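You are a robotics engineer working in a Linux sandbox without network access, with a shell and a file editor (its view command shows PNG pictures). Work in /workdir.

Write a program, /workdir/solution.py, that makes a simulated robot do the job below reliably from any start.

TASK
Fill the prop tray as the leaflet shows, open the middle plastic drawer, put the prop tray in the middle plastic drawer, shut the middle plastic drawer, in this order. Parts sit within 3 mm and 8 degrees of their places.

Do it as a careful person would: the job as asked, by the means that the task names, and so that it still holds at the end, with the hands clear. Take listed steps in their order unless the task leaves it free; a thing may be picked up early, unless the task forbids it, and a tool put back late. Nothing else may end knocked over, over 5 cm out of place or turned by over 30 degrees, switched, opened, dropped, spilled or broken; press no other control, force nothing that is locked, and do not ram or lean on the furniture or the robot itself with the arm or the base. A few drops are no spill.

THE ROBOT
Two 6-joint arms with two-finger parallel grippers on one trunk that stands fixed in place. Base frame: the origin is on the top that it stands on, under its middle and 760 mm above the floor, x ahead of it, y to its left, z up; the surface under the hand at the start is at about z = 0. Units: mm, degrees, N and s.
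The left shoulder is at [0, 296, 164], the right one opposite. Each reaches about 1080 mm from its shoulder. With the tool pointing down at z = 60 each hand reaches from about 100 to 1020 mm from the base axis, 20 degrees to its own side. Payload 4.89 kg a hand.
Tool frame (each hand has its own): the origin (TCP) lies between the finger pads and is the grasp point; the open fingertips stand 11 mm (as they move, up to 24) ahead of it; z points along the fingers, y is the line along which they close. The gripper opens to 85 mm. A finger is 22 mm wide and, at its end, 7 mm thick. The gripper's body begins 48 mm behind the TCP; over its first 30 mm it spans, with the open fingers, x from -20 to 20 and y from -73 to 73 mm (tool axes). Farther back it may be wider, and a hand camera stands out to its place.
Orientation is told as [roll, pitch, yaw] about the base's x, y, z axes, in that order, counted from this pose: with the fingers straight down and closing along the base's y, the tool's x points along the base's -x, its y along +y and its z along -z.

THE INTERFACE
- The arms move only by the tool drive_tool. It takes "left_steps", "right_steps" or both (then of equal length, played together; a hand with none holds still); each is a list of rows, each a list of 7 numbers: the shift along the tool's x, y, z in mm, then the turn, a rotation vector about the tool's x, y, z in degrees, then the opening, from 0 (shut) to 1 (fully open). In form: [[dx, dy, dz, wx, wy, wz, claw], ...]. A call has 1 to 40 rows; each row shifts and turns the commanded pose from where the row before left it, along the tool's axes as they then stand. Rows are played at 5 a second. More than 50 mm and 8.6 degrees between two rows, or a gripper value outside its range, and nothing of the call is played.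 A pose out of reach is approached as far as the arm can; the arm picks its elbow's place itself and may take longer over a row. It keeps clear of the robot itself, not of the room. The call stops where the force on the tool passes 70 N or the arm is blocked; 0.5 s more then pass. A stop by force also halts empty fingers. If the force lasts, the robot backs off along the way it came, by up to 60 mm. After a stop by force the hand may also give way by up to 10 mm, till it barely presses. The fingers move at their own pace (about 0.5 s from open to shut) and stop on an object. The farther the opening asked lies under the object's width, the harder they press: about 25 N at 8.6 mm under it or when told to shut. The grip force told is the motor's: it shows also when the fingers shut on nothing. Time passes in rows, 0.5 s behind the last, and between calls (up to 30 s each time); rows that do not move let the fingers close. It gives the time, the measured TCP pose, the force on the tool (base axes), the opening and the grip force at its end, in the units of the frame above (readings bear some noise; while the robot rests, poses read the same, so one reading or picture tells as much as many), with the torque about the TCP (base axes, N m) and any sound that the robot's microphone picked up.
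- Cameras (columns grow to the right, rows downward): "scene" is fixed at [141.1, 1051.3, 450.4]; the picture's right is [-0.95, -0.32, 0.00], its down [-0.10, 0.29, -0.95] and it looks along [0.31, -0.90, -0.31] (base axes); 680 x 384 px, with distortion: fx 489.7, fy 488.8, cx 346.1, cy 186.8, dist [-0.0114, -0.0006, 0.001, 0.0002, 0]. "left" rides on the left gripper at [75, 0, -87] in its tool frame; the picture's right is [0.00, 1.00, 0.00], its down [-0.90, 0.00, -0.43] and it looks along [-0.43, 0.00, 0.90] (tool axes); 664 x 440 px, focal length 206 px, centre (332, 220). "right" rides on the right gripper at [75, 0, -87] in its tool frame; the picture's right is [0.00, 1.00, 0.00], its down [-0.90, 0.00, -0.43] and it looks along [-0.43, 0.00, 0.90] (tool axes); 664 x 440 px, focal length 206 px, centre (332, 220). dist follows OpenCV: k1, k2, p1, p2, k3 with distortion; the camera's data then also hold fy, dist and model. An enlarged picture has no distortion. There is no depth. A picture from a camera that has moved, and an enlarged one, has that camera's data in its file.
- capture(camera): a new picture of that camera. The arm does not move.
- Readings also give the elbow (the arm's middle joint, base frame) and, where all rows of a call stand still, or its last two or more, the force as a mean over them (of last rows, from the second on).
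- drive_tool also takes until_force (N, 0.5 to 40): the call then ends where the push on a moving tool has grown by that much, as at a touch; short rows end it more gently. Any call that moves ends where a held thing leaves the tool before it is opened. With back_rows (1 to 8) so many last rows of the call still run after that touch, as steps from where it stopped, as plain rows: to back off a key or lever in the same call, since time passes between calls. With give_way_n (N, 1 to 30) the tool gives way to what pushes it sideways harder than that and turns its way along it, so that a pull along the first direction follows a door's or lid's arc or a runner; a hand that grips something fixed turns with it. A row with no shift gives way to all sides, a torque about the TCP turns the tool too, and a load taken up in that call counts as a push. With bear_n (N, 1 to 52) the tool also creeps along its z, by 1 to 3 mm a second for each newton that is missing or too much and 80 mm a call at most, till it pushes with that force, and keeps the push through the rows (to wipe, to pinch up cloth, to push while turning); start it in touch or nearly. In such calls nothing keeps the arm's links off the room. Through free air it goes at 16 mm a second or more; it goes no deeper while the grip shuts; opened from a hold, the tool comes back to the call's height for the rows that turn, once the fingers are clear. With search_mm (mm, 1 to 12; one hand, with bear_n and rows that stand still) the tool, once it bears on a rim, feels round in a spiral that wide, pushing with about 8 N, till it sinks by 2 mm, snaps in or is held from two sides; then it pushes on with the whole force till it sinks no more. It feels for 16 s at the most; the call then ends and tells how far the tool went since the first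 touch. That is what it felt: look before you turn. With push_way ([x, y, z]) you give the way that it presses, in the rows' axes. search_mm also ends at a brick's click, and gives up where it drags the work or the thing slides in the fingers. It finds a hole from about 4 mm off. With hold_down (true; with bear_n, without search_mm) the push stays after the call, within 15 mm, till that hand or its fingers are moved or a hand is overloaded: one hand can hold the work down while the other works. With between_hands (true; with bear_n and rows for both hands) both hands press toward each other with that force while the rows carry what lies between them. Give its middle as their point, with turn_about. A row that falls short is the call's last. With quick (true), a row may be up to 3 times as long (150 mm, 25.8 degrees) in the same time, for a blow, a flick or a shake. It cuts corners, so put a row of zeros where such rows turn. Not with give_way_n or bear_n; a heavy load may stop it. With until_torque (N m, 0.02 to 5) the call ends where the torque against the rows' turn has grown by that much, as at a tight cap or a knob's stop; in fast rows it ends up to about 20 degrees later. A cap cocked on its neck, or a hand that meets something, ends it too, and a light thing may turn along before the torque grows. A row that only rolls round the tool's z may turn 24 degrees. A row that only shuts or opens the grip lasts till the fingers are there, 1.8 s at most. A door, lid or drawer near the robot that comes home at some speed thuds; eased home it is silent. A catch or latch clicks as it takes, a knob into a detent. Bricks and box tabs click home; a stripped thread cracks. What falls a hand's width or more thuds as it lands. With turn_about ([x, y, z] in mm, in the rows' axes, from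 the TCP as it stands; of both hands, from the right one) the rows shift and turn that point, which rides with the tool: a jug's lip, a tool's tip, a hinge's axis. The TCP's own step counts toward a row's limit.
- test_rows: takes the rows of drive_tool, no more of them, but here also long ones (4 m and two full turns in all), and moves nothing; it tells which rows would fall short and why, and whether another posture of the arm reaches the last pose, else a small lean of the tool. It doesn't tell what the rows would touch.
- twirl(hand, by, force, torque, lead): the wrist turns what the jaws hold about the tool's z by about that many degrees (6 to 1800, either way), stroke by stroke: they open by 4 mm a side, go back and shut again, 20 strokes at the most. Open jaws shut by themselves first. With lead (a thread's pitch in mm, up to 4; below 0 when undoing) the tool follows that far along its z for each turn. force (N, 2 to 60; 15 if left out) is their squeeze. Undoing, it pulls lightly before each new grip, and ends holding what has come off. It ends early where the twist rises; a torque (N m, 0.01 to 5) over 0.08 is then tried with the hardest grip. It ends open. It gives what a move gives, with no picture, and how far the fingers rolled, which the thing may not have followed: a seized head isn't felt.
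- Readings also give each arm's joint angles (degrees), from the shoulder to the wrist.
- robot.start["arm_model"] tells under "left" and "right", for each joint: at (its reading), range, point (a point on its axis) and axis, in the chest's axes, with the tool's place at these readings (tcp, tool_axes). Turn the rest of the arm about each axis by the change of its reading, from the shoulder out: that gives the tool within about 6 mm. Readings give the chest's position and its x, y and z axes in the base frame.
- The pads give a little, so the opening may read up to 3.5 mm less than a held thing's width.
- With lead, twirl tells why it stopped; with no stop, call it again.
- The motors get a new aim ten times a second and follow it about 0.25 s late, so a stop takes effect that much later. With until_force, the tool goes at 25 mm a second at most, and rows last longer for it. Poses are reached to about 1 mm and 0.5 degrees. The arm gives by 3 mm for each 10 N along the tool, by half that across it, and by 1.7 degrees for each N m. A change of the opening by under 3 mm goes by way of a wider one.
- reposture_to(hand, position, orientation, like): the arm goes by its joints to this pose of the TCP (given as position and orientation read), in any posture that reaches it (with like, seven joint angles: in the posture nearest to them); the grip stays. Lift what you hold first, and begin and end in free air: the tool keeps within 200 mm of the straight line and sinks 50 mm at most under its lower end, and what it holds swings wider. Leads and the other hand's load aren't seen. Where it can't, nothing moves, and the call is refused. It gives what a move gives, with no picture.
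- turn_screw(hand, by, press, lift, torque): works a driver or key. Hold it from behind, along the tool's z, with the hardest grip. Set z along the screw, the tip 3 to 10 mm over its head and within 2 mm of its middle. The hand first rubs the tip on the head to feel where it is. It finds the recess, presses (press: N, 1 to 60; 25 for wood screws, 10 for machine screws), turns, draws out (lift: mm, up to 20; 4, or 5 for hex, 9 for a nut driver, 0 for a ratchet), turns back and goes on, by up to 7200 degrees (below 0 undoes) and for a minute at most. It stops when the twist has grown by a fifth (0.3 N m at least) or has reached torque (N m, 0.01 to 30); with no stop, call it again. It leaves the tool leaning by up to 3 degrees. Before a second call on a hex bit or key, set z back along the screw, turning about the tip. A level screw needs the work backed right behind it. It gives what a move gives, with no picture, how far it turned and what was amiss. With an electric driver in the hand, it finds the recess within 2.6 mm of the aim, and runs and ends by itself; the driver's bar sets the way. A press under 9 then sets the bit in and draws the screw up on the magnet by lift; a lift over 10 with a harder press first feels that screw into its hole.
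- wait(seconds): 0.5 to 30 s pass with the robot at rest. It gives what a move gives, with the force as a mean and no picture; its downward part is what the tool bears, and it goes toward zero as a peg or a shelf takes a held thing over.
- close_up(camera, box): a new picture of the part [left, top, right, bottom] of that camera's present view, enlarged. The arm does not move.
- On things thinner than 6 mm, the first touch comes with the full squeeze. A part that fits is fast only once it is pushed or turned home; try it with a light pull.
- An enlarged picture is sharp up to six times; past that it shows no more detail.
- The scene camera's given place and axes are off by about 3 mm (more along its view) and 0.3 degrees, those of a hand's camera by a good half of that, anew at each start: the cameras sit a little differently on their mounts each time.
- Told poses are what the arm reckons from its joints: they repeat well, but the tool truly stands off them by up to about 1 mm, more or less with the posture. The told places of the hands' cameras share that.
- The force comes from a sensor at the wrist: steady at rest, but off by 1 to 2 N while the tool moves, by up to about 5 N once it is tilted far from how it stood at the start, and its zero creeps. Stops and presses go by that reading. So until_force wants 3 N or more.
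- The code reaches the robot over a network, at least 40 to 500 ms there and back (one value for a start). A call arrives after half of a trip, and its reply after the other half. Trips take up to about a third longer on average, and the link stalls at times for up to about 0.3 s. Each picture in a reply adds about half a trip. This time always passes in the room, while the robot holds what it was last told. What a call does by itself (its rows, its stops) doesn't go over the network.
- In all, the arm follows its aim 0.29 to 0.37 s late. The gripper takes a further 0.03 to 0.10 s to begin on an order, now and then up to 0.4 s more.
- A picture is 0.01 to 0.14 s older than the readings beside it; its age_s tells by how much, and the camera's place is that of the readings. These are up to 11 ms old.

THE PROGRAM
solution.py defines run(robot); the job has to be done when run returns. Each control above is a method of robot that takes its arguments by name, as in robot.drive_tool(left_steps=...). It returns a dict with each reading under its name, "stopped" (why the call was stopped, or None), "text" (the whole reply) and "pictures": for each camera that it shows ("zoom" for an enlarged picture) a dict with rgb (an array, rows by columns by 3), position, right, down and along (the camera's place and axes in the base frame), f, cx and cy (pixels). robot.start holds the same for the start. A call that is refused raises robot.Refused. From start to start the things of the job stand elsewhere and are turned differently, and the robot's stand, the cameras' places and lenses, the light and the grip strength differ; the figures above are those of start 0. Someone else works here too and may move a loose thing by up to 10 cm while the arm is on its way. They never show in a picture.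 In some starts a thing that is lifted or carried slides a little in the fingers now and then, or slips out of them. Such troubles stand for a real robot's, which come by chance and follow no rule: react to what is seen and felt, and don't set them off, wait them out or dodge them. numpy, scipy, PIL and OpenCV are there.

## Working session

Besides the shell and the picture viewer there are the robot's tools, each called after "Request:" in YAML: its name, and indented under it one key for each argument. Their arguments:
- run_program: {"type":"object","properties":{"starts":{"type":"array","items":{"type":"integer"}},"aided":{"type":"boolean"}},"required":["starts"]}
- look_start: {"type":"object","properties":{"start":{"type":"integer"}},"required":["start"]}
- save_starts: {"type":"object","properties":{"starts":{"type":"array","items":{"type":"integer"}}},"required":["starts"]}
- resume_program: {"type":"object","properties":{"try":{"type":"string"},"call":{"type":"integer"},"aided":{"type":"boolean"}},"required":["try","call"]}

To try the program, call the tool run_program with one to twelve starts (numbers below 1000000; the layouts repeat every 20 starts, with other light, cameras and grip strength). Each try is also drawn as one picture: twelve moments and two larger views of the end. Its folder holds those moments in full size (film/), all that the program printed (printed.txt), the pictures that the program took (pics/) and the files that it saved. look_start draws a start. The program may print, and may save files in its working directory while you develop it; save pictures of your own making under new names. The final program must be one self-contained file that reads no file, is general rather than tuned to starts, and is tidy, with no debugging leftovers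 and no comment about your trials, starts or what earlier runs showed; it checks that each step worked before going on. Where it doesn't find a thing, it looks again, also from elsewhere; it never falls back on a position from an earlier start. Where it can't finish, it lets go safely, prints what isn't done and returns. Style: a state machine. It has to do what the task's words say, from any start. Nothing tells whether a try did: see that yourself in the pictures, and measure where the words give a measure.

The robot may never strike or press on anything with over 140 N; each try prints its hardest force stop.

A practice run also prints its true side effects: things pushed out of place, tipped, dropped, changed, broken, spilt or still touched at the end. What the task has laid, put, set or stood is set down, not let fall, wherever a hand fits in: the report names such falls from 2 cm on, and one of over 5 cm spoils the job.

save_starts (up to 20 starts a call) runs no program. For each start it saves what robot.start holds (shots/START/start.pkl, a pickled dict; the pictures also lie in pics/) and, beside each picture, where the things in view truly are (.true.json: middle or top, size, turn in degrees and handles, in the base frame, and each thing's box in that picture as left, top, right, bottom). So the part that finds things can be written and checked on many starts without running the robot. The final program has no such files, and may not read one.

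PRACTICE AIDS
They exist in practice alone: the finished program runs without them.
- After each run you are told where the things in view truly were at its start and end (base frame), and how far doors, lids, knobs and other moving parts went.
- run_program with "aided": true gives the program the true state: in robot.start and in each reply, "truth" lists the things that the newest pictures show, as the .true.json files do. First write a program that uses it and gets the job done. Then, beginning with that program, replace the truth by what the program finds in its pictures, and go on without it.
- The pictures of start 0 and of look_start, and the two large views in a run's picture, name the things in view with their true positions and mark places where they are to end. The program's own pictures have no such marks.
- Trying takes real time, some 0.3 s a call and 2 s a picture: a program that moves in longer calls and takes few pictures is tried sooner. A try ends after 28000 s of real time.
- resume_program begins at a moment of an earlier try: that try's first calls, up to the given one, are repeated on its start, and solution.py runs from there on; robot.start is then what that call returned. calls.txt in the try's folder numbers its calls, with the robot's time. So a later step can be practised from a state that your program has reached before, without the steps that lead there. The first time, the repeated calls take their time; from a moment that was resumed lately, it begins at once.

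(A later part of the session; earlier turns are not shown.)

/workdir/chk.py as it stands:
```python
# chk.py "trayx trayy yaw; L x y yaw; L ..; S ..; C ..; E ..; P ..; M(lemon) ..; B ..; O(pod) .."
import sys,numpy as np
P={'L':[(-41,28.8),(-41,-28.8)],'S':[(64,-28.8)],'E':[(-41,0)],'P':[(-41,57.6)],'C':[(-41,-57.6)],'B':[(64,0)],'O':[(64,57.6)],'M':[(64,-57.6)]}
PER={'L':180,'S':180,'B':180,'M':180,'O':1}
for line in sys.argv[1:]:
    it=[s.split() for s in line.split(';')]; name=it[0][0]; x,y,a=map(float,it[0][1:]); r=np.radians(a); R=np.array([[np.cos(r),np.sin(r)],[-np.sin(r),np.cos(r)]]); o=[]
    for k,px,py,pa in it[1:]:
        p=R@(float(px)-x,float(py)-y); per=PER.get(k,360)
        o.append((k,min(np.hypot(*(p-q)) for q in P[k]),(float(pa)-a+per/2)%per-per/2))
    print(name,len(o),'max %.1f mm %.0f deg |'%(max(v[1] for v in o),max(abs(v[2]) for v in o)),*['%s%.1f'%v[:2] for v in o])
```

Request:
run_program:
  starts: [8000,8001,8002,8003,8004,8005,8006,8007,8008,8009]

```text
start 8000: the program ran to its end; ended at 646 s after 292 calls; force stops 0; side effects: none; picture: runs/081_start8000/film.png
truly, at the start (base frame, mm): prop tray middle [292.0, 22.0, 28.0], turned 170.0 degrees; long divider middle [484.0, 82.0, 22.0], turned -101.0 degrees; long divider middle [528.0, 73.0, 22.0], turned -101.0 degrees; short divider middle [573.0, 64.0, 22.0], turned -101.0 degrees; toy carrot middle [343.0, -284.0, 20.0], turned -3.0 degrees; toy eggplant middle [344.0, -191.0, 16.0], turned 114.0 degrees; toy pepper middle [609.0, -140.0, 22.0], turned -140.0 degrees; toy lemon middle [269.0, -372.0, 25.0], turned -7.0 degrees; flat wooden bar middle [591.0, -305.0, 8.0], turned -85.0 degrees; coffee pod middle [404.0, -492.0, 22.0],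 turned 163.0 degrees; toy carrot middle [283.0, 416.0, 20.0], turned -27.0 degrees; toy eggplant middle [247.0, 270.0, 16.0], turned 145.0 degrees; toy lemon middle [358.0, 247.0, 25.0], turned 162.0 degrees; coffee pod middle [423.0, 375.0, 22.0], turned -47.0 degrees; middle plastic drawer middle [730.0, -578.0, 136.0], slid to 0.0 (shut 0.0, open 210.0); middle plastic drawer inside top [709.0, -535.0, 122.0], turned -154.0 degrees
truly, at the end (base frame, mm): prop tray middle [708.0, -534.0, 150.0], turned -154.0 degrees; long divider middle [731.0, -490.0, 136.0], turned 26.0 degrees; long divider middle [757.0, -542.0, 136.0], turned 26.0 degrees; short divider middle [637.0, -537.0, 136.0], turned 27.0 degrees; toy carrot middle [720.0, -464.0, 146.0], turned -154.0 degrees; toy eggplant middle [745.0, -515.0, 142.0], turned -154.0 degrees; toy pepper middle [769.0, -568.0, 149.0], turned -154.0 degrees; toy lemon middle [625.0, -511.0, 152.0], turned 26.0 degrees; flat wooden bar middle [651.0, -562.0, 134.0], turned 26.0 degrees; coffee pod middle [404.0, -492.0, 22.0], turned 163.0 degrees; toy carrot middle [283.0, 416.0, 20.0], turned -27.0 degrees; toy eggplant middle [247.0, 270.0, 16.0], turned 145.0 degrees; toy lemon middle [358.0, 247.0, 25.0], turned 162.0 degrees; coffee pod middle [676.0, -614.0, 149.0], turned -21.0 degrees; middle plastic drawer middle [729.0, -579.0, 136.0], slid to 0.5 (shut 0.0, open 210.0); middle plastic drawer inside top [708.0, -536.0, 122.0], turned -154.0 degrees
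truly, parts that move: middle plastic drawer slides from 0 (shut) to 210 (open) mm: 0 at the start, 0 to 204 on the way, 0.5 at the end
PICK: stopped in row 9 (left hand): the force on the tool changed by as much as was asked
The job is done.

start 8001: the program ran to its end; ended at 708 s after 290 calls; force stops 0; side effects: none; picture: runs/081_start8001/film.png
truly, at the start (base frame, mm): prop tray middle [268.0, -95.0, 28.0], turned -82.0 degrees; long divider middle [429.0, -43.0, 22.0], turned -89.0 degrees; long divider middle [474.0, -43.0, 22.0], turned -89.0 degrees; short divider middle [519.0, -42.0, 22.0], turned -89.0 degrees; toy carrot middle [269.0, -419.0, 20.0], turned -13.0 degrees; toy eggplant middle [317.0, -262.0, 16.0], turned 171.0 degrees; toy pepper middle [569.0, -396.0, 22.0], turned -123.0 degrees; toy lemon middle [253.0, -513.0, 25.0], turned 116.0 degrees; flat wooden bar middle [545.0, -282.0, 8.0], turned -92.0 degrees; coffee pod middle [473.0, -625.0, 22.0], turned 22.0 degrees; toy carrot middle [400.0, 117.0, 20.0], turned -159.0 degrees; toy eggplant middle [397.0, 241.0, 16.0], turned -52.0 degrees; toy lemon middle [293.0, 241.0, 25.0], turned 95.0 degrees; coffee pod middle [283.0, 83.0, 22.0], turned -30.0 degrees; middle plastic drawer middle [732.0, -601.0, 136.0], slid to 0.0 (shut 0.0, open 210.0); top plastic drawer middle [732.0, -601.0, 216.0], slid to 0.0 (shut 0.0, open 210.0)
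truly, at the end (base frame, mm): prop tray middle [693.0, -573.0, 150.0], turned -126.0 degrees; long divider middle [695.0, -522.0, 136.0], turned -126.0 degrees; long divider middle [741.0, -557.0, 136.0], turned -126.0 degrees; short divider middle [633.0, -608.0, 136.0], turned -126.0 degrees; toy carrot middle [269.0, -419.0, 20.0], turned -13.0 degrees; toy eggplant middle [317.0, -262.0, 16.0], turned 171.0 degrees; toy pepper middle [765.0, -573.0, 149.0], turned -126.0 degrees; toy lemon middle [253.0, -513.0, 25.0], turned 116.0 degrees; flat wooden bar middle [657.0, -625.0, 134.0], turned -127.0 degrees; coffee pod middle [473.0, -625.0, 22.0], turned 22.0 degrees; toy carrot middle [671.0, -506.0, 146.0], turned -126.0 degrees; toy eggplant middle [717.0, -541.0, 142.0], turned -126.0 degrees; toy lemon middle [610.0, -591.0, 152.0], turned 55.0 degrees; coffee pod middle [702.0, -659.0, 149.0], turned -160.0 degrees; middle plastic drawer middle [733.0, -603.0, 136.0], slid to -0.0 (shut 0.0, open 210.0); marker cap middle [403.0, -413.0, 10.0], turned -124.0 degrees
truly, parts that move: middle plastic drawer slides from 0 (shut) to 210 (open) mm: 0 at the start, 0 to 203.4 on the way, -0 at the end; top plastic drawer slides from 0 (shut) to 210 (open) mm: 0 at the start, 0 to 0.2 on the way, 0.2 at the end
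The job is done.

start 8002: the program ran to its end; ended at 637 s after 299 calls; force stops 0; side effects: none; picture: runs/081_start8002/film.png
truly, at the start (base frame, mm): prop tray middle [187.0, 19.0, 28.0], turned -80.0 degrees; long divider middle [368.0, 54.0, 22.0], turned -75.0 degrees; long divider middle [412.0, 65.0, 22.0], turned -75.0 degrees; short divider middle [455.0, 77.0, 22.0], turned -75.0 degrees; toy carrot middle [256.0, -271.0, 20.0], turned -48.0 degrees; toy eggplant middle [210.0, -177.0, 16.0], turned -4.0 degrees; toy pepper middle [532.0, -287.0, 22.0], turned -82.0 degrees; toy lemon middle [346.0, -481.0, 25.0], turned -105.0 degrees; flat wooden bar middle [563.0, 71.0, 8.0], turned -108.0 degrees; coffee pod middle [252.0, -418.0, 22.0], turned 70.0 degrees; toy carrot middle [294.0, 235.0, 20.0], turned -105.0 degrees; toy eggplant middle [160.0, 238.0, 16.0], turned -45.0 degrees; toy lemon middle [240.0, 417.0, 25.0], turned 20.0 degrees; coffee pod middle [405.0, 297.0, 22.0], turned -125.0 degrees; middle plastic drawer middle [674.0, -430.0, 136.0], slid to 0.0 (shut 0.0, open 210.0); top plastic drawer middle [674.0, -430.0, 216.0], slid to 0.0 (shut 0.0, open 210.0)
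truly, at the end (base frame, mm): prop tray middle [639.0, -398.0, 150.0], turned -131.0 degrees; long divider middle [645.0, -348.0, 136.0], turned -131.0 degrees; long divider middle [688.0, -386.0, 136.0], turned -131.0 degrees; short divider middle [576.0, -427.0, 136.0], turned -131.0 degrees; toy carrot middle [256.0, -271.0, 20.0], turned -48.0 degrees; toy eggplant middle [666.0, -368.0, 142.0], turned -131.0 degrees; toy pepper middle [709.0, -405.0, 149.0], turned -132.0 degrees; toy lemon middle [554.0, -408.0, 152.0], turned 48.0 degrees; flat wooden bar middle [598.0, -446.0, 134.0], turned -132.0 degrees; coffee pod middle [252.0, -418.0, 22.0], turned 70.0 degrees; toy carrot middle [624.0, -329.0, 146.0], turned -131.0 degrees; toy eggplant middle [160.0, 238.0, 16.0], turned -45.0 degrees; toy lemon middle [240.0, 417.0, 25.0], turned 20.0 degrees; coffee pod middle [640.0, -484.0, 149.0], turned -179.0 degrees; middle plastic drawer middle [676.0, -431.0, 136.0], slid to -0.0 (shut 0.0, open 210.0); top plastic drawer middle [676.0, -431.0, 216.0], slid to 0.2 (shut 0.0, open 210.0)
truly, parts that move: middle plastic drawer slides from 0 (shut) to 210 (open) mm: 0 at the start, 0 to 204 on the way, -0 at the end; top plastic drawer slides from 0 (shut) to 210 (open) mm: 0 at the start, 0 to 0.2 on the way, 0.2 at the end
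The job is done.

start 8003: the program ran to its end; ended at 657 s after 287 calls; force stops 0; side effects: none; picture: runs/081_start8003/film.png
truly, at the start (base frame, mm): prop tray middle [290.0, -40.0, 28.0], turned -172.0 degrees; long divider middle [476.0, 4.0, 22.0], turned -92.0 degrees; long divider middle [521.0, 3.0, 22.0], turned -92.0 degrees; short divider middle [566.0, 1.0, 22.0], turned -92.0 degrees; toy carrot middle [287.0, -344.0, 20.0], turned -53.0 degrees; toy eggplant middle [254.0, -237.0, 16.0], turned -161.0 degrees; toy pepper middle [346.0, -478.0, 22.0], turned 112.0 degrees; toy lemon middle [485.0, -510.0, 25.0], turned 107.0 degrees; flat wooden bar middle [390.0, -192.0, 8.0], turned 115.0 degrees; coffee pod middle [609.0, -223.0, 22.0], turned 42.0 degrees; toy carrot middle [443.0, 194.0, 20.0], turned 25.0 degrees; toy eggplant middle [312.0, 186.0, 16.0], turned -134.0 degrees; toy lemon middle [385.0, 394.0, 25.0], turned -149.0 degrees; coffee pod middle [436.0, 283.0, 22.0], turned 87.0 degrees; middle plastic drawer middle [765.0, -529.0, 136.0], slid to 0.0 (shut 0.0, open 210.0); middle plastic drawer inside top [725.0, -504.0, 122.0], turned -123.0 degrees
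truly, at the end (base frame, mm): prop tray middle [725.0, -504.0, 150.0], turned -123.0 degrees; long divider middle [723.0, -454.0, 136.0], turned -123.0 degrees; long divider middle [771.0, -485.0, 136.0], turned -123.0 degrees; short divider middle [667.0, -543.0, 136.0], turned -123.0 degrees; toy carrot middle [287.0, -344.0, 20.0], turned -53.0 degrees; toy eggplant middle [254.0, -237.0, 16.0], turned -161.0 degrees; toy pepper middle [797.0, -502.0, 149.0], turned -123.0 degrees; toy lemon middle [485.0, -510.0, 25.0], turned 107.0 degrees; flat wooden bar middle [691.0, -558.0, 134.0], turned -122.0 degrees; coffee pod middle [609.0, -223.0, 22.0], turned 42.0 degrees; toy carrot middle [700.0, -439.0, 146.0], turned -123.0 degrees; toy eggplant middle [748.0, -470.0, 142.0], turned -122.0 degrees; toy lemon middle [642.0, -528.0, 152.0], turned -124.0 degrees; coffee pod middle [740.0, -589.0, 149.0], turned 21.0 degrees; middle plastic drawer middle [767.0, -531.0, 136.0], slid to -0.0 (shut 0.0, open 210.0); middle plastic drawer inside top [727.0, -505.0, 122.0], turned -123.0 degrees
truly, parts that move: middle plastic drawer slides from 0 (shut) to 210 (open) mm: 0 at the start, 0 to 203.2 on the way, -0 at the end
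The job is done.

start 8004: the program ran to its end; ended at 570 s after 261 calls; force stops 0; side effects: none; picture: runs/081_start8004/film.png
truly, at the start (base frame, mm): prop tray middle [251.0, -42.0, 28.0], turned 49.0 degrees; long divider middle [490.0, 76.0, 22.0], turned -89.0 degrees; long divider middle [535.0, 77.0, 22.0], turned -89.0 degrees; short divider middle [580.0, 77.0, 22.0], turned -89.0 degrees; toy carrot middle [342.0, -403.0, 20.0], turned 13.0 degrees; toy eggplant middle [354.0, -282.0, 16.0], turned -104.0 degrees; toy pepper middle [681.0, -215.0, 22.0], turned -8.0 degrees; toy lemon middle [464.0, -501.0, 25.0], turned 91.0 degrees; flat wooden bar middle [709.0, -39.0, 8.0], turned 177.0 degrees; coffee pod middle [520.0, -402.0, 22.0], turned 60.0 degrees; toy carrot middle [265.0, 459.0, 20.0], turned -73.0 degrees; toy eggplant middle [402.0, 378.0, 16.0], turned 54.0 degrees; toy lemon middle [390.0, 194.0, 25.0], turned -87.0 degrees; coffee pod middle [533.0, 248.0, 22.0], turned -126.0 degrees; middle plastic drawer middle [804.0, -499.0, 136.0], slid to 0.0 (shut 0.0, open 210.0); middle plastic drawer inside top [765.0, -472.0, 122.0], turned -124.0 degrees
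truly, at the end (base frame, mm): prop tray middle [765.0, -472.0, 150.0], turned -124.0 degrees; long divider middle [764.0, -423.0, 136.0], turned 56.0 degrees; long divider middle [812.0, -455.0, 136.0], turned 56.0 degrees; short divider middle [705.0, -509.0, 136.0], turned 56.0 degrees; toy carrot middle [741.0, -405.0, 146.0], turned -125.0 degrees; toy eggplant middle [788.0, -439.0, 142.0], turned -124.0 degrees; toy pepper middle [836.0, -471.0, 149.0], turned -124.0 degrees; toy lemon middle [464.0, -501.0, 25.0], turned 91.0 degrees; flat wooden bar middle [729.0, -525.0, 134.0], turned -125.0 degrees; coffee pod middle [520.0, -402.0, 22.0], turned 60.0 degrees; toy carrot middle [265.0, 459.0, 20.0], turned -73.0 degrees; toy eggplant middle [402.0, 378.0, 16.0], turned 54.0 degrees; toy lemon middle [683.0, -493.0, 152.0], turned 55.0 degrees; coffee pod middle [776.0, -558.0, 149.0], turned -49.0 degrees; middle plastic drawer middle [806.0, -500.0, 136.0], slid to -0.0 (shut 0.0, open 210.0); middle plastic drawer inside top [766.0, -473.0, 122.0], turned -124.0 degrees
truly, parts that move: middle plastic drawer slides from 0 (shut) to 210 (open) mm: 0 at the start, 0 to 204.4 on the way, -0 at the end
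The job is done.

start 8005: the program ran to its end; ended at 685 s after 275 calls; force stops 0; side effects: none; picture: runs/081_start8005/film.png
truly, at the start (base frame, mm): prop tray middle [277.0, -7.0, 28.0], turned -132.0 degrees; long divider middle [458.0, 51.0, 22.0], turned -86.0 degrees; long divider middle [503.0, 54.0, 22.0], turned -86.0 degrees; short divider middle [548.0, 57.0, 22.0], turned -86.0 degrees; toy carrot middle [319.0, -376.0, 20.0], turned -4.0 degrees; toy eggplant middle [253.0, -190.0, 16.0], turned -16.0 degrees; toy pepper middle [584.0, -317.0, 22.0], turned -93.0 degrees; toy lemon middle [444.0, -429.0, 25.0], turned -179.0 degrees; flat wooden bar middle [581.0, -182.0, 8.0], turned -86.0 degrees; coffee pod middle [372.0, -261.0, 22.0], turned 126.0 degrees; toy carrot middle [361.0, 299.0, 20.0], turned 104.0 degrees; toy eggplant middle [468.0, 225.0, 16.0], turned 57.0 degrees; toy lemon middle [400.0, 493.0, 25.0], turned -75.0 degrees; coffee pod middle [248.0, 382.0, 22.0], turned -36.0 degrees; middle plastic drawer middle [748.0, -438.0, 136.0], slid to 0.0 (shut 0.0, open 210.0); middle plastic drawer inside top [711.0, -408.0, 122.0], turned -129.0 degrees
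truly, at the end (base frame, mm): prop tray middle [710.0, -406.0, 150.0], turned -129.0 degrees; long divider middle [714.0, -356.0, 136.0], turned -129.0 degrees; long divider middle [758.0, -393.0, 136.0], turned -129.0 degrees; short divider middle [647.0, -437.0, 136.0], turned -129.0 degrees; toy carrot middle [319.0, -376.0, 20.0], turned -4.0 degrees; toy eggplant middle [735.0, -375.0, 142.0], turned -129.0 degrees; toy pepper middle [782.0, -410.0, 149.0], turned -129.0 degrees; toy lemon middle [444.0, -429.0, 25.0], turned -179.0 degrees; flat wooden bar middle [669.0, -455.0, 134.0], turned -128.0 degrees; coffee pod middle [714.0, -492.0, 149.0], turned 23.0 degrees; toy carrot middle [692.0, -336.0, 146.0], turned -129.0 degrees; toy eggplant middle [468.0, 225.0, 16.0], turned 57.0 degrees; toy lemon middle [626.0, -420.0, 152.0], turned -130.0 degrees; coffee pod middle [248.0, 382.0, 22.0], turned -36.0 degrees; middle plastic drawer middle [748.0, -438.0, 136.0], slid to -0.0 (shut 0.0, open 210.0); middle plastic drawer inside top [711.0, -408.0, 122.0], turned -129.0 degrees
truly, parts that move: middle plastic drawer slides from 0 (shut) to 210 (open) mm: 0 at the start, 0 to 204.1 on the way, -0 at the end
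The job is done.

start 8006: the program ran to its end; ended at 645 s after 300 calls; force stops 0; side effects: none; picture: runs/081_start8006/film.png
truly, at the start (base frame, mm): prop tray middle [251.0, 74.0, 28.0], turned -57.0 degrees; long divider middle [454.0, 66.0, 22.0], turned -75.0 degrees; long divider middle [498.0, 77.0, 22.0], turned -75.0 degrees; short divider middle [541.0, 89.0, 22.0], turned -75.0 degrees; toy carrot middle [248.0, -282.0, 20.0], turned 98.0 degrees; toy eggplant middle [353.0, -168.0, 16.0], turned -57.0 degrees; toy pepper middle [579.0, -305.0, 22.0], turned -106.0 degrees; toy lemon middle [375.0, -400.0, 25.0], turned 46.0 degrees; flat wooden bar middle [643.0, -147.0, 8.0], turned -76.0 degrees; coffee pod middle [575.0, -134.0, 22.0], turned -2.0 degrees; toy carrot middle [241.0, 316.0, 20.0], turned -75.0 degrees; toy eggplant middle [448.0, 324.0, 16.0], turned -94.0 degrees; toy lemon middle [329.0, 294.0, 25.0], turned -102.0 degrees; coffee pod middle [303.0, 447.0, 22.0], turned 101.0 degrees; middle plastic drawer middle [807.0, -458.0, 136.0], slid to 0.0 (shut 0.0, open 210.0); middle plastic drawer inside top [788.0, -414.0, 122.0], turned -157.0 degrees
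truly, at the end (base frame, mm): prop tray middle [788.0, -413.0, 150.0], turned -156.0 degrees; long divider middle [814.0, -370.0, 136.0], turned -156.0 degrees; long divider middle [837.0, -423.0, 136.0], turned -156.0 degrees; short divider middle [718.0, -412.0, 136.0], turned -156.0 degrees; toy carrot middle [804.0, -344.0, 146.0], turned -156.0 degrees; toy eggplant middle [353.0, -168.0, 16.0], turned -57.0 degrees; toy pepper middle [847.0, -450.0, 149.0], turned -156.0 degrees; toy lemon middle [375.0, -400.0, 25.0], turned 46.0 degrees; flat wooden bar middle [729.0, -439.0, 134.0], turned -157.0 degrees; coffee pod middle [753.0, -492.0, 149.0], turned -160.0 degrees; toy carrot middle [241.0, 316.0, 20.0], turned -75.0 degrees; toy eggplant middle [825.0, -397.0, 142.0], turned -156.0 degrees; toy lemon middle [706.0, -387.0, 152.0], turned 23.0 degrees; coffee pod middle [303.0, 447.0, 22.0], turned 101.0 degrees; middle plastic drawer middle [807.0, -459.0, 136.0], slid to -0.0 (shut 0.0, open 210.0); middle plastic drawer inside top [788.0, -415.0, 122.0], turned -157.0 degrees
truly, parts that move: middle plastic drawer slides from 0 (shut) to 210 (open) mm: 0 at the start, 0 to 203.1 on the way, -0 at the end
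The job is done.

start 8007: the program ran to its end; ended at 662 s after 276 calls; force stops 0; side effects: none; picture: runs/081_start8007/film.png
truly, at the start (base frame, mm): prop tray middle [313.0, 56.0, 28.0], turned 16.0 degrees; long divider middle [480.0, 65.0, 22.0], turned -90.0 degrees; long divider middle [525.0, 65.0, 22.0], turned -90.0 degrees; short divider middle [570.0, 65.0, 22.0], turned -90.0 degrees; toy carrot middle [330.0, -389.0, 20.0], turned -48.0 degrees; toy eggplant middle [249.0, -205.0, 16.0], turned 171.0 degrees; toy pepper middle [603.0, -158.0, 22.0], turned 144.0 degrees; toy lemon middle [321.0, -528.0, 25.0], turned 107.0 degrees; flat wooden bar middle [658.0, 125.0, 8.0], turned 45.0 degrees; coffee pod middle [497.0, -487.0, 22.0], turned 30.0 degrees; toy carrot middle [413.0, 462.0, 20.0], turned -176.0 degrees; toy eggplant middle [305.0, 203.0, 16.0], turned 1.0 degrees; toy lemon middle [297.0, 401.0, 25.0], turned -75.0 degrees; coffee pod middle [483.0, 391.0, 22.0], turned -164.0 degrees; middle plastic drawer middle [811.0, -465.0, 136.0], slid to 0.0 (shut 0.0, open 210.0); middle plastic drawer inside top [792.0, -421.0, 122.0], turned -157.0 degrees
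truly, at the end (base frame, mm): prop tray middle [792.0, -420.0, 150.0], turned -157.0 degrees; long divider middle [818.0, -378.0, 136.0], turned 23.0 degrees; long divider middle [840.0, -430.0, 136.0], turned 23.0 degrees; short divider middle [721.0, -420.0, 136.0], turned 23.0 degrees; toy carrot middle [806.0, -352.0, 146.0], turned -157.0 degrees; toy eggplant middle [249.0, -205.0, 16.0], turned 171.0 degrees; toy pepper middle [852.0, -458.0, 149.0], turned -157.0 degrees; toy lemon middle [321.0, -528.0, 25.0], turned 107.0 degrees; flat wooden bar middle [732.0, -446.0, 134.0], turned -157.0 degrees; coffee pod middle [497.0, -487.0, 22.0], turned 30.0 degrees; toy carrot middle [413.0, 462.0, 20.0], turned -176.0 degrees; toy eggplant middle [829.0, -405.0, 142.0], turned -157.0 degrees; toy lemon middle [712.0, -393.0, 152.0], turned 23.0 degrees; coffee pod middle [756.0, -498.0, 149.0], turned -131.0 degrees; middle plastic drawer middle [811.0, -466.0, 136.0], slid to -0.0 (shut 0.0, open 210.0); middle plastic drawer inside top [792.0, -422.0, 122.0], turned -157.0 degrees
truly, parts that move: middle plastic drawer slides from 0 (shut) to 210 (open) mm: 0 at the start, 0 to 202.8 on the way, -0 at the end
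The job is done.

start 8008: the program ran to its end; ended at 574 s after 278 calls; force stops 0; side effects: none; picture: runs/081_start8008/film.png
truly, at the start (base frame, mm): prop tray middle [300.0, 5.0, 28.0], turned -114.0 degrees; long divider middle [473.0, 50.0, 22.0], turned -91.0 degrees; long divider middle [518.0, 49.0, 22.0], turned -91.0 degrees; short divider middle [563.0, 48.0, 22.0], turned -91.0 degrees; toy carrot middle [381.0, -275.0, 20.0], turned -20.0 degrees; toy eggplant middle [259.0, -252.0, 16.0], turned 91.0 degrees; toy pepper middle [631.0, -277.0, 22.0], turned -107.0 degrees; toy lemon middle [249.0, -355.0, 25.0], turned 139.0 degrees; flat wooden bar middle [587.0, -166.0, 8.0], turned -14.0 degrees; coffee pod middle [458.0, -413.0, 22.0], turned 67.0 degrees; toy carrot middle [420.0, 297.0, 20.0], turned 179.0 degrees; toy eggplant middle [390.0, 201.0, 16.0], turned -162.0 degrees; toy lemon middle [445.0, 411.0, 25.0], turned 14.0 degrees; coffee pod middle [317.0, 340.0, 22.0], turned -112.0 degrees; middle plastic drawer middle [747.0, -453.0, 136.0], slid to 0.0 (shut 0.0, open 210.0); middle plastic drawer inside top [724.0, -411.0, 122.0], turned -151.0 degrees
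truly, at the end (base frame, mm): prop tray middle [724.0, -410.0, 150.0], turned -151.0 degrees; long divider middle [747.0, -365.0, 136.0], turned -151.0 degrees; long divider middle [774.0, -415.0, 136.0], turned -151.0 degrees; short divider middle [655.0, -416.0, 136.0], turned -151.0 degrees; toy carrot middle [381.0, -275.0, 20.0], turned -20.0 degrees; toy eggplant middle [259.0, -252.0, 16.0], turned 91.0 degrees; toy pepper middle [788.0, -440.0, 149.0], turned -151.0 degrees; toy lemon middle [249.0, -355.0, 25.0], turned 139.0 degrees; flat wooden bar middle [669.0, -441.0, 134.0], turned 28.0 degrees; coffee pod middle [696.0, -492.0, 149.0], turned -11.0 degrees; toy carrot middle [733.0, -340.0, 146.0], turned -151.0 degrees; toy eggplant middle [760.0, -389.0, 142.0], turned -151.0 degrees; toy lemon middle [641.0, -390.0, 152.0], turned 29.0 degrees; coffee pod middle [317.0, 340.0, 22.0], turned -112.0 degrees; middle plastic drawer middle [748.0, -454.0, 136.0], slid to -0.0 (shut 0.0, open 210.0); middle plastic drawer inside top [725.0, -412.0, 122.0], turned -151.0 degrees
truly, parts that move: middle plastic drawer slides from 0 (shut) to 210 (open) mm: 0 at the start, 0 to 204 on the way, -0 at the end
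The job is done.

start 8009: the program ran to its end; ended at 643 s after 317 calls; force stops 0; side effects: none; picture: runs/081_start8009/film.png
truly, at the start (base frame, mm): prop tray middle [288.0, -20.0, 28.0], turned -20.0 degrees; long divider middle [460.0, 32.0, 22.0], turned -92.0 degrees; long divider middle [505.0, 31.0, 22.0], turned -92.0 degrees; short divider middle [550.0, 30.0, 22.0], turned -92.0 degrees; toy carrot middle [368.0, -301.0, 20.0], turned -104.0 degrees; toy eggplant middle [256.0, -417.0, 16.0], turned -71.0 degrees; toy pepper middle [539.0, -465.0, 22.0], turned 90.0 degrees; toy lemon middle [405.0, -497.0, 25.0], turned -129.0 degrees; flat wooden bar middle [628.0, -182.0, 8.0], turned 42.0 degrees; coffee pod middle [678.0, -267.0, 22.0], turned 176.0 degrees; toy carrot middle [525.0, 209.0, 20.0], turned 15.0 degrees; toy eggplant middle [268.0, 212.0, 16.0], turned 86.0 degrees; toy lemon middle [488.0, 342.0, 25.0], turned -142.0 degrees; coffee pod middle [352.0, 146.0, 22.0], turned -105.0 degrees; middle plastic drawer middle [803.0, -537.0, 136.0], slid to 0.0 (shut 0.0, open 210.0); middle plastic drawer inside top [772.0, -501.0, 122.0], turned -139.0 degrees
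truly, at the end (base frame, mm): prop tray middle [772.0, -502.0, 150.0], turned -139.0 degrees; long divider middle [785.0, -454.0, 136.0], turned -139.0 degrees; long divider middle [822.0, -497.0, 136.0], turned -139.0 degrees; short divider middle [706.0, -522.0, 136.0], turned -139.0 degrees; toy carrot middle [368.0, -301.0, 20.0], turned -104.0 degrees; toy eggplant middle [256.0, -417.0, 16.0], turned -71.0 degrees; toy pepper middle [841.0, -519.0, 149.0], turned -140.0 degrees; toy lemon middle [405.0, -497.0, 25.0], turned -129.0 degrees; flat wooden bar middle [725.0, -543.0, 134.0], turned 40.0 degrees; coffee pod middle [678.0, -267.0, 22.0], turned 176.0 degrees; toy carrot middle [766.0, -431.0, 146.0], turned -139.0 degrees; toy eggplant middle [802.0, -475.0, 142.0], turned -140.0 degrees; toy lemon middle [686.0, -501.0, 152.0], turned 40.0 degrees; coffee pod middle [761.0, -587.0, 149.0], turned 114.0 degrees; middle plastic drawer middle [804.0, -540.0, 136.0], slid to -0.0 (shut 0.0, open 210.0); middle plastic drawer inside top [773.0, -503.0, 122.0], turned -139.0 degrees
truly, parts that move: middle plastic drawer slides from 0 (shut) to 210 (open) mm: 0 at the start, 0 to 204.5 on the way, -0 at the end
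PICK: the fingers did not close on the coffee pod
The job is done.
```

```bash
cd /workdir && python3 chk.py \
"8000 708 -534 -154; L 731 -490 26; L 757 -542 26; S 637 -537 27; C 720 -464 -154; E 745 -515 -154; P 769 -568 -154; M 625 -511 26; B 651 -562 26; O 676 -614 0" \
"8001 693 -573 -126; L 695 -522 -126; L 741 -557 -126; S 633 -608 -126; C 671 -506 -126; E 717 -541 -126; P 765 -573 -126; M 610 -591 55; B 657 -625 -127; O 702 -659 0" \
"8002 639 -398 -131; L 645 -348 -131; L 688 -386 -131; S 576 -427 -131; C 624 -329 -131; E 666 -368 -131; P 709 -405 -132; M 554 -408 48; B 598 -446 -132; O 640 -484 0" \
"8003 725 -504 -123; L 723 -454 -123; L 771 -485 -123; S 667 -543 -123; C 700 -439 -123; E 748 -470 -122; P 797 -502 -123; M 642 -528 -124; B 691 -558 -122; O 740 -589 0" \
"8004 765 -472 -124; L 764 -423 56; L 812 -455 56; S 705 -509 56; C 741 -405 -125; E 788 -439 -124; P 836 -471 -124; M 683 -493 55; B 729 -525 -125; O 776 -558 0" \
"8005 710 -406 -129; L 714 -356 -129; L 758 -393 -129; S 647 -437 -129; C 692 -336 -129; E 735 -375 -129; P 782 -410 -129; M 626 -420 -130; B 669 -455 -128; O 714 -492 0" \
"8006 788 -413 -156; L 814 -370 -156; L 837 -423 -156; S 718 -412 -156; C 804 -344 -156; E 825 -397 -156; P 847 -450 -156; M 706 -387 23; B 729 -439 -157; O 753 -492 0" \
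"8007 792 -420 -157; L 818 -378 23; L 840 -430 23; S 721 -420 23; C 806 -352 -157; E 829 -405 -157; P 852 -458 -157; M 712 -393 23; B 732 -446 -157; O 756 -498 0" \
"8008 724 -410 -151; L 747 -365 -151; L 774 -415 -151; S 655 -416 -151; C 733 -340 -151; E 760 -389 -151; P 788 -440 -151; M 641 -390 29; B 669 -441 28; O 696 -492 0" \
"8009 772 -502 -139; L 785 -454 -139; L 822 -497 -139; S 706 -522 -139; C 766 -431 -139; E 802 -475 -140; P 841 -519 -140; M 686 -501 40; B 725 -543 40; O 761 -587 0"
```

```text
8000 9 max 1.2 mm 1 deg | L1.2 L0.5 S1.2 C0.5 E1.0 P1.1 M0.7 B0.5 O0.3
8001 9 max 1.6 mm 1 deg | L1.5 L0.6 S0.9 C0.5 E1.2 P1.5 M1.2 B1.6 O0.4
8002 9 max 1.6 mm 1 deg | L0.9 L0.4 S0.8 C1.6 E0.9 P0.4 M0.7 B1.0 O0.5
8003 9 max 1.7 mm 1 deg | L0.2 L0.6 S1.4 C1.2 E0.8 P1.7 M1.7 B0.9 O1.6
8004 9 max 1.5 mm 1 deg | L1.1 L0.9 S0.3 C1.1 E1.0 P0.8 M1.5 B0.2 O1.2
8005 9 max 2.1 mm 1 deg | L0.6 L0.8 S0.7 C2.1 E1.2 P1.5 M1.2 B1.0 O0.5
8006 9 max 2.2 mm 1 deg | L0.3 L0.4 S0.7 C2.0 E0.8 P2.2 M0.6 B0.5 O0.4
8007 9 max 1.7 mm 0 deg | L0.7 L1.1 S1.7 C1.6 E1.3 P1.0 M1.7 B1.5 O0.4
8008 9 max 1.1 mm 1 deg | L1.1 L0.4 S1.0 C1.1 E1.1 P0.5 M1.1 B1.0 O0.6
8009 9 max 1.6 mm 1 deg | L1.1 L0.2 S1.2 C1.1 E0.9 P0.5 M0.5 B1.6 O0.7
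```

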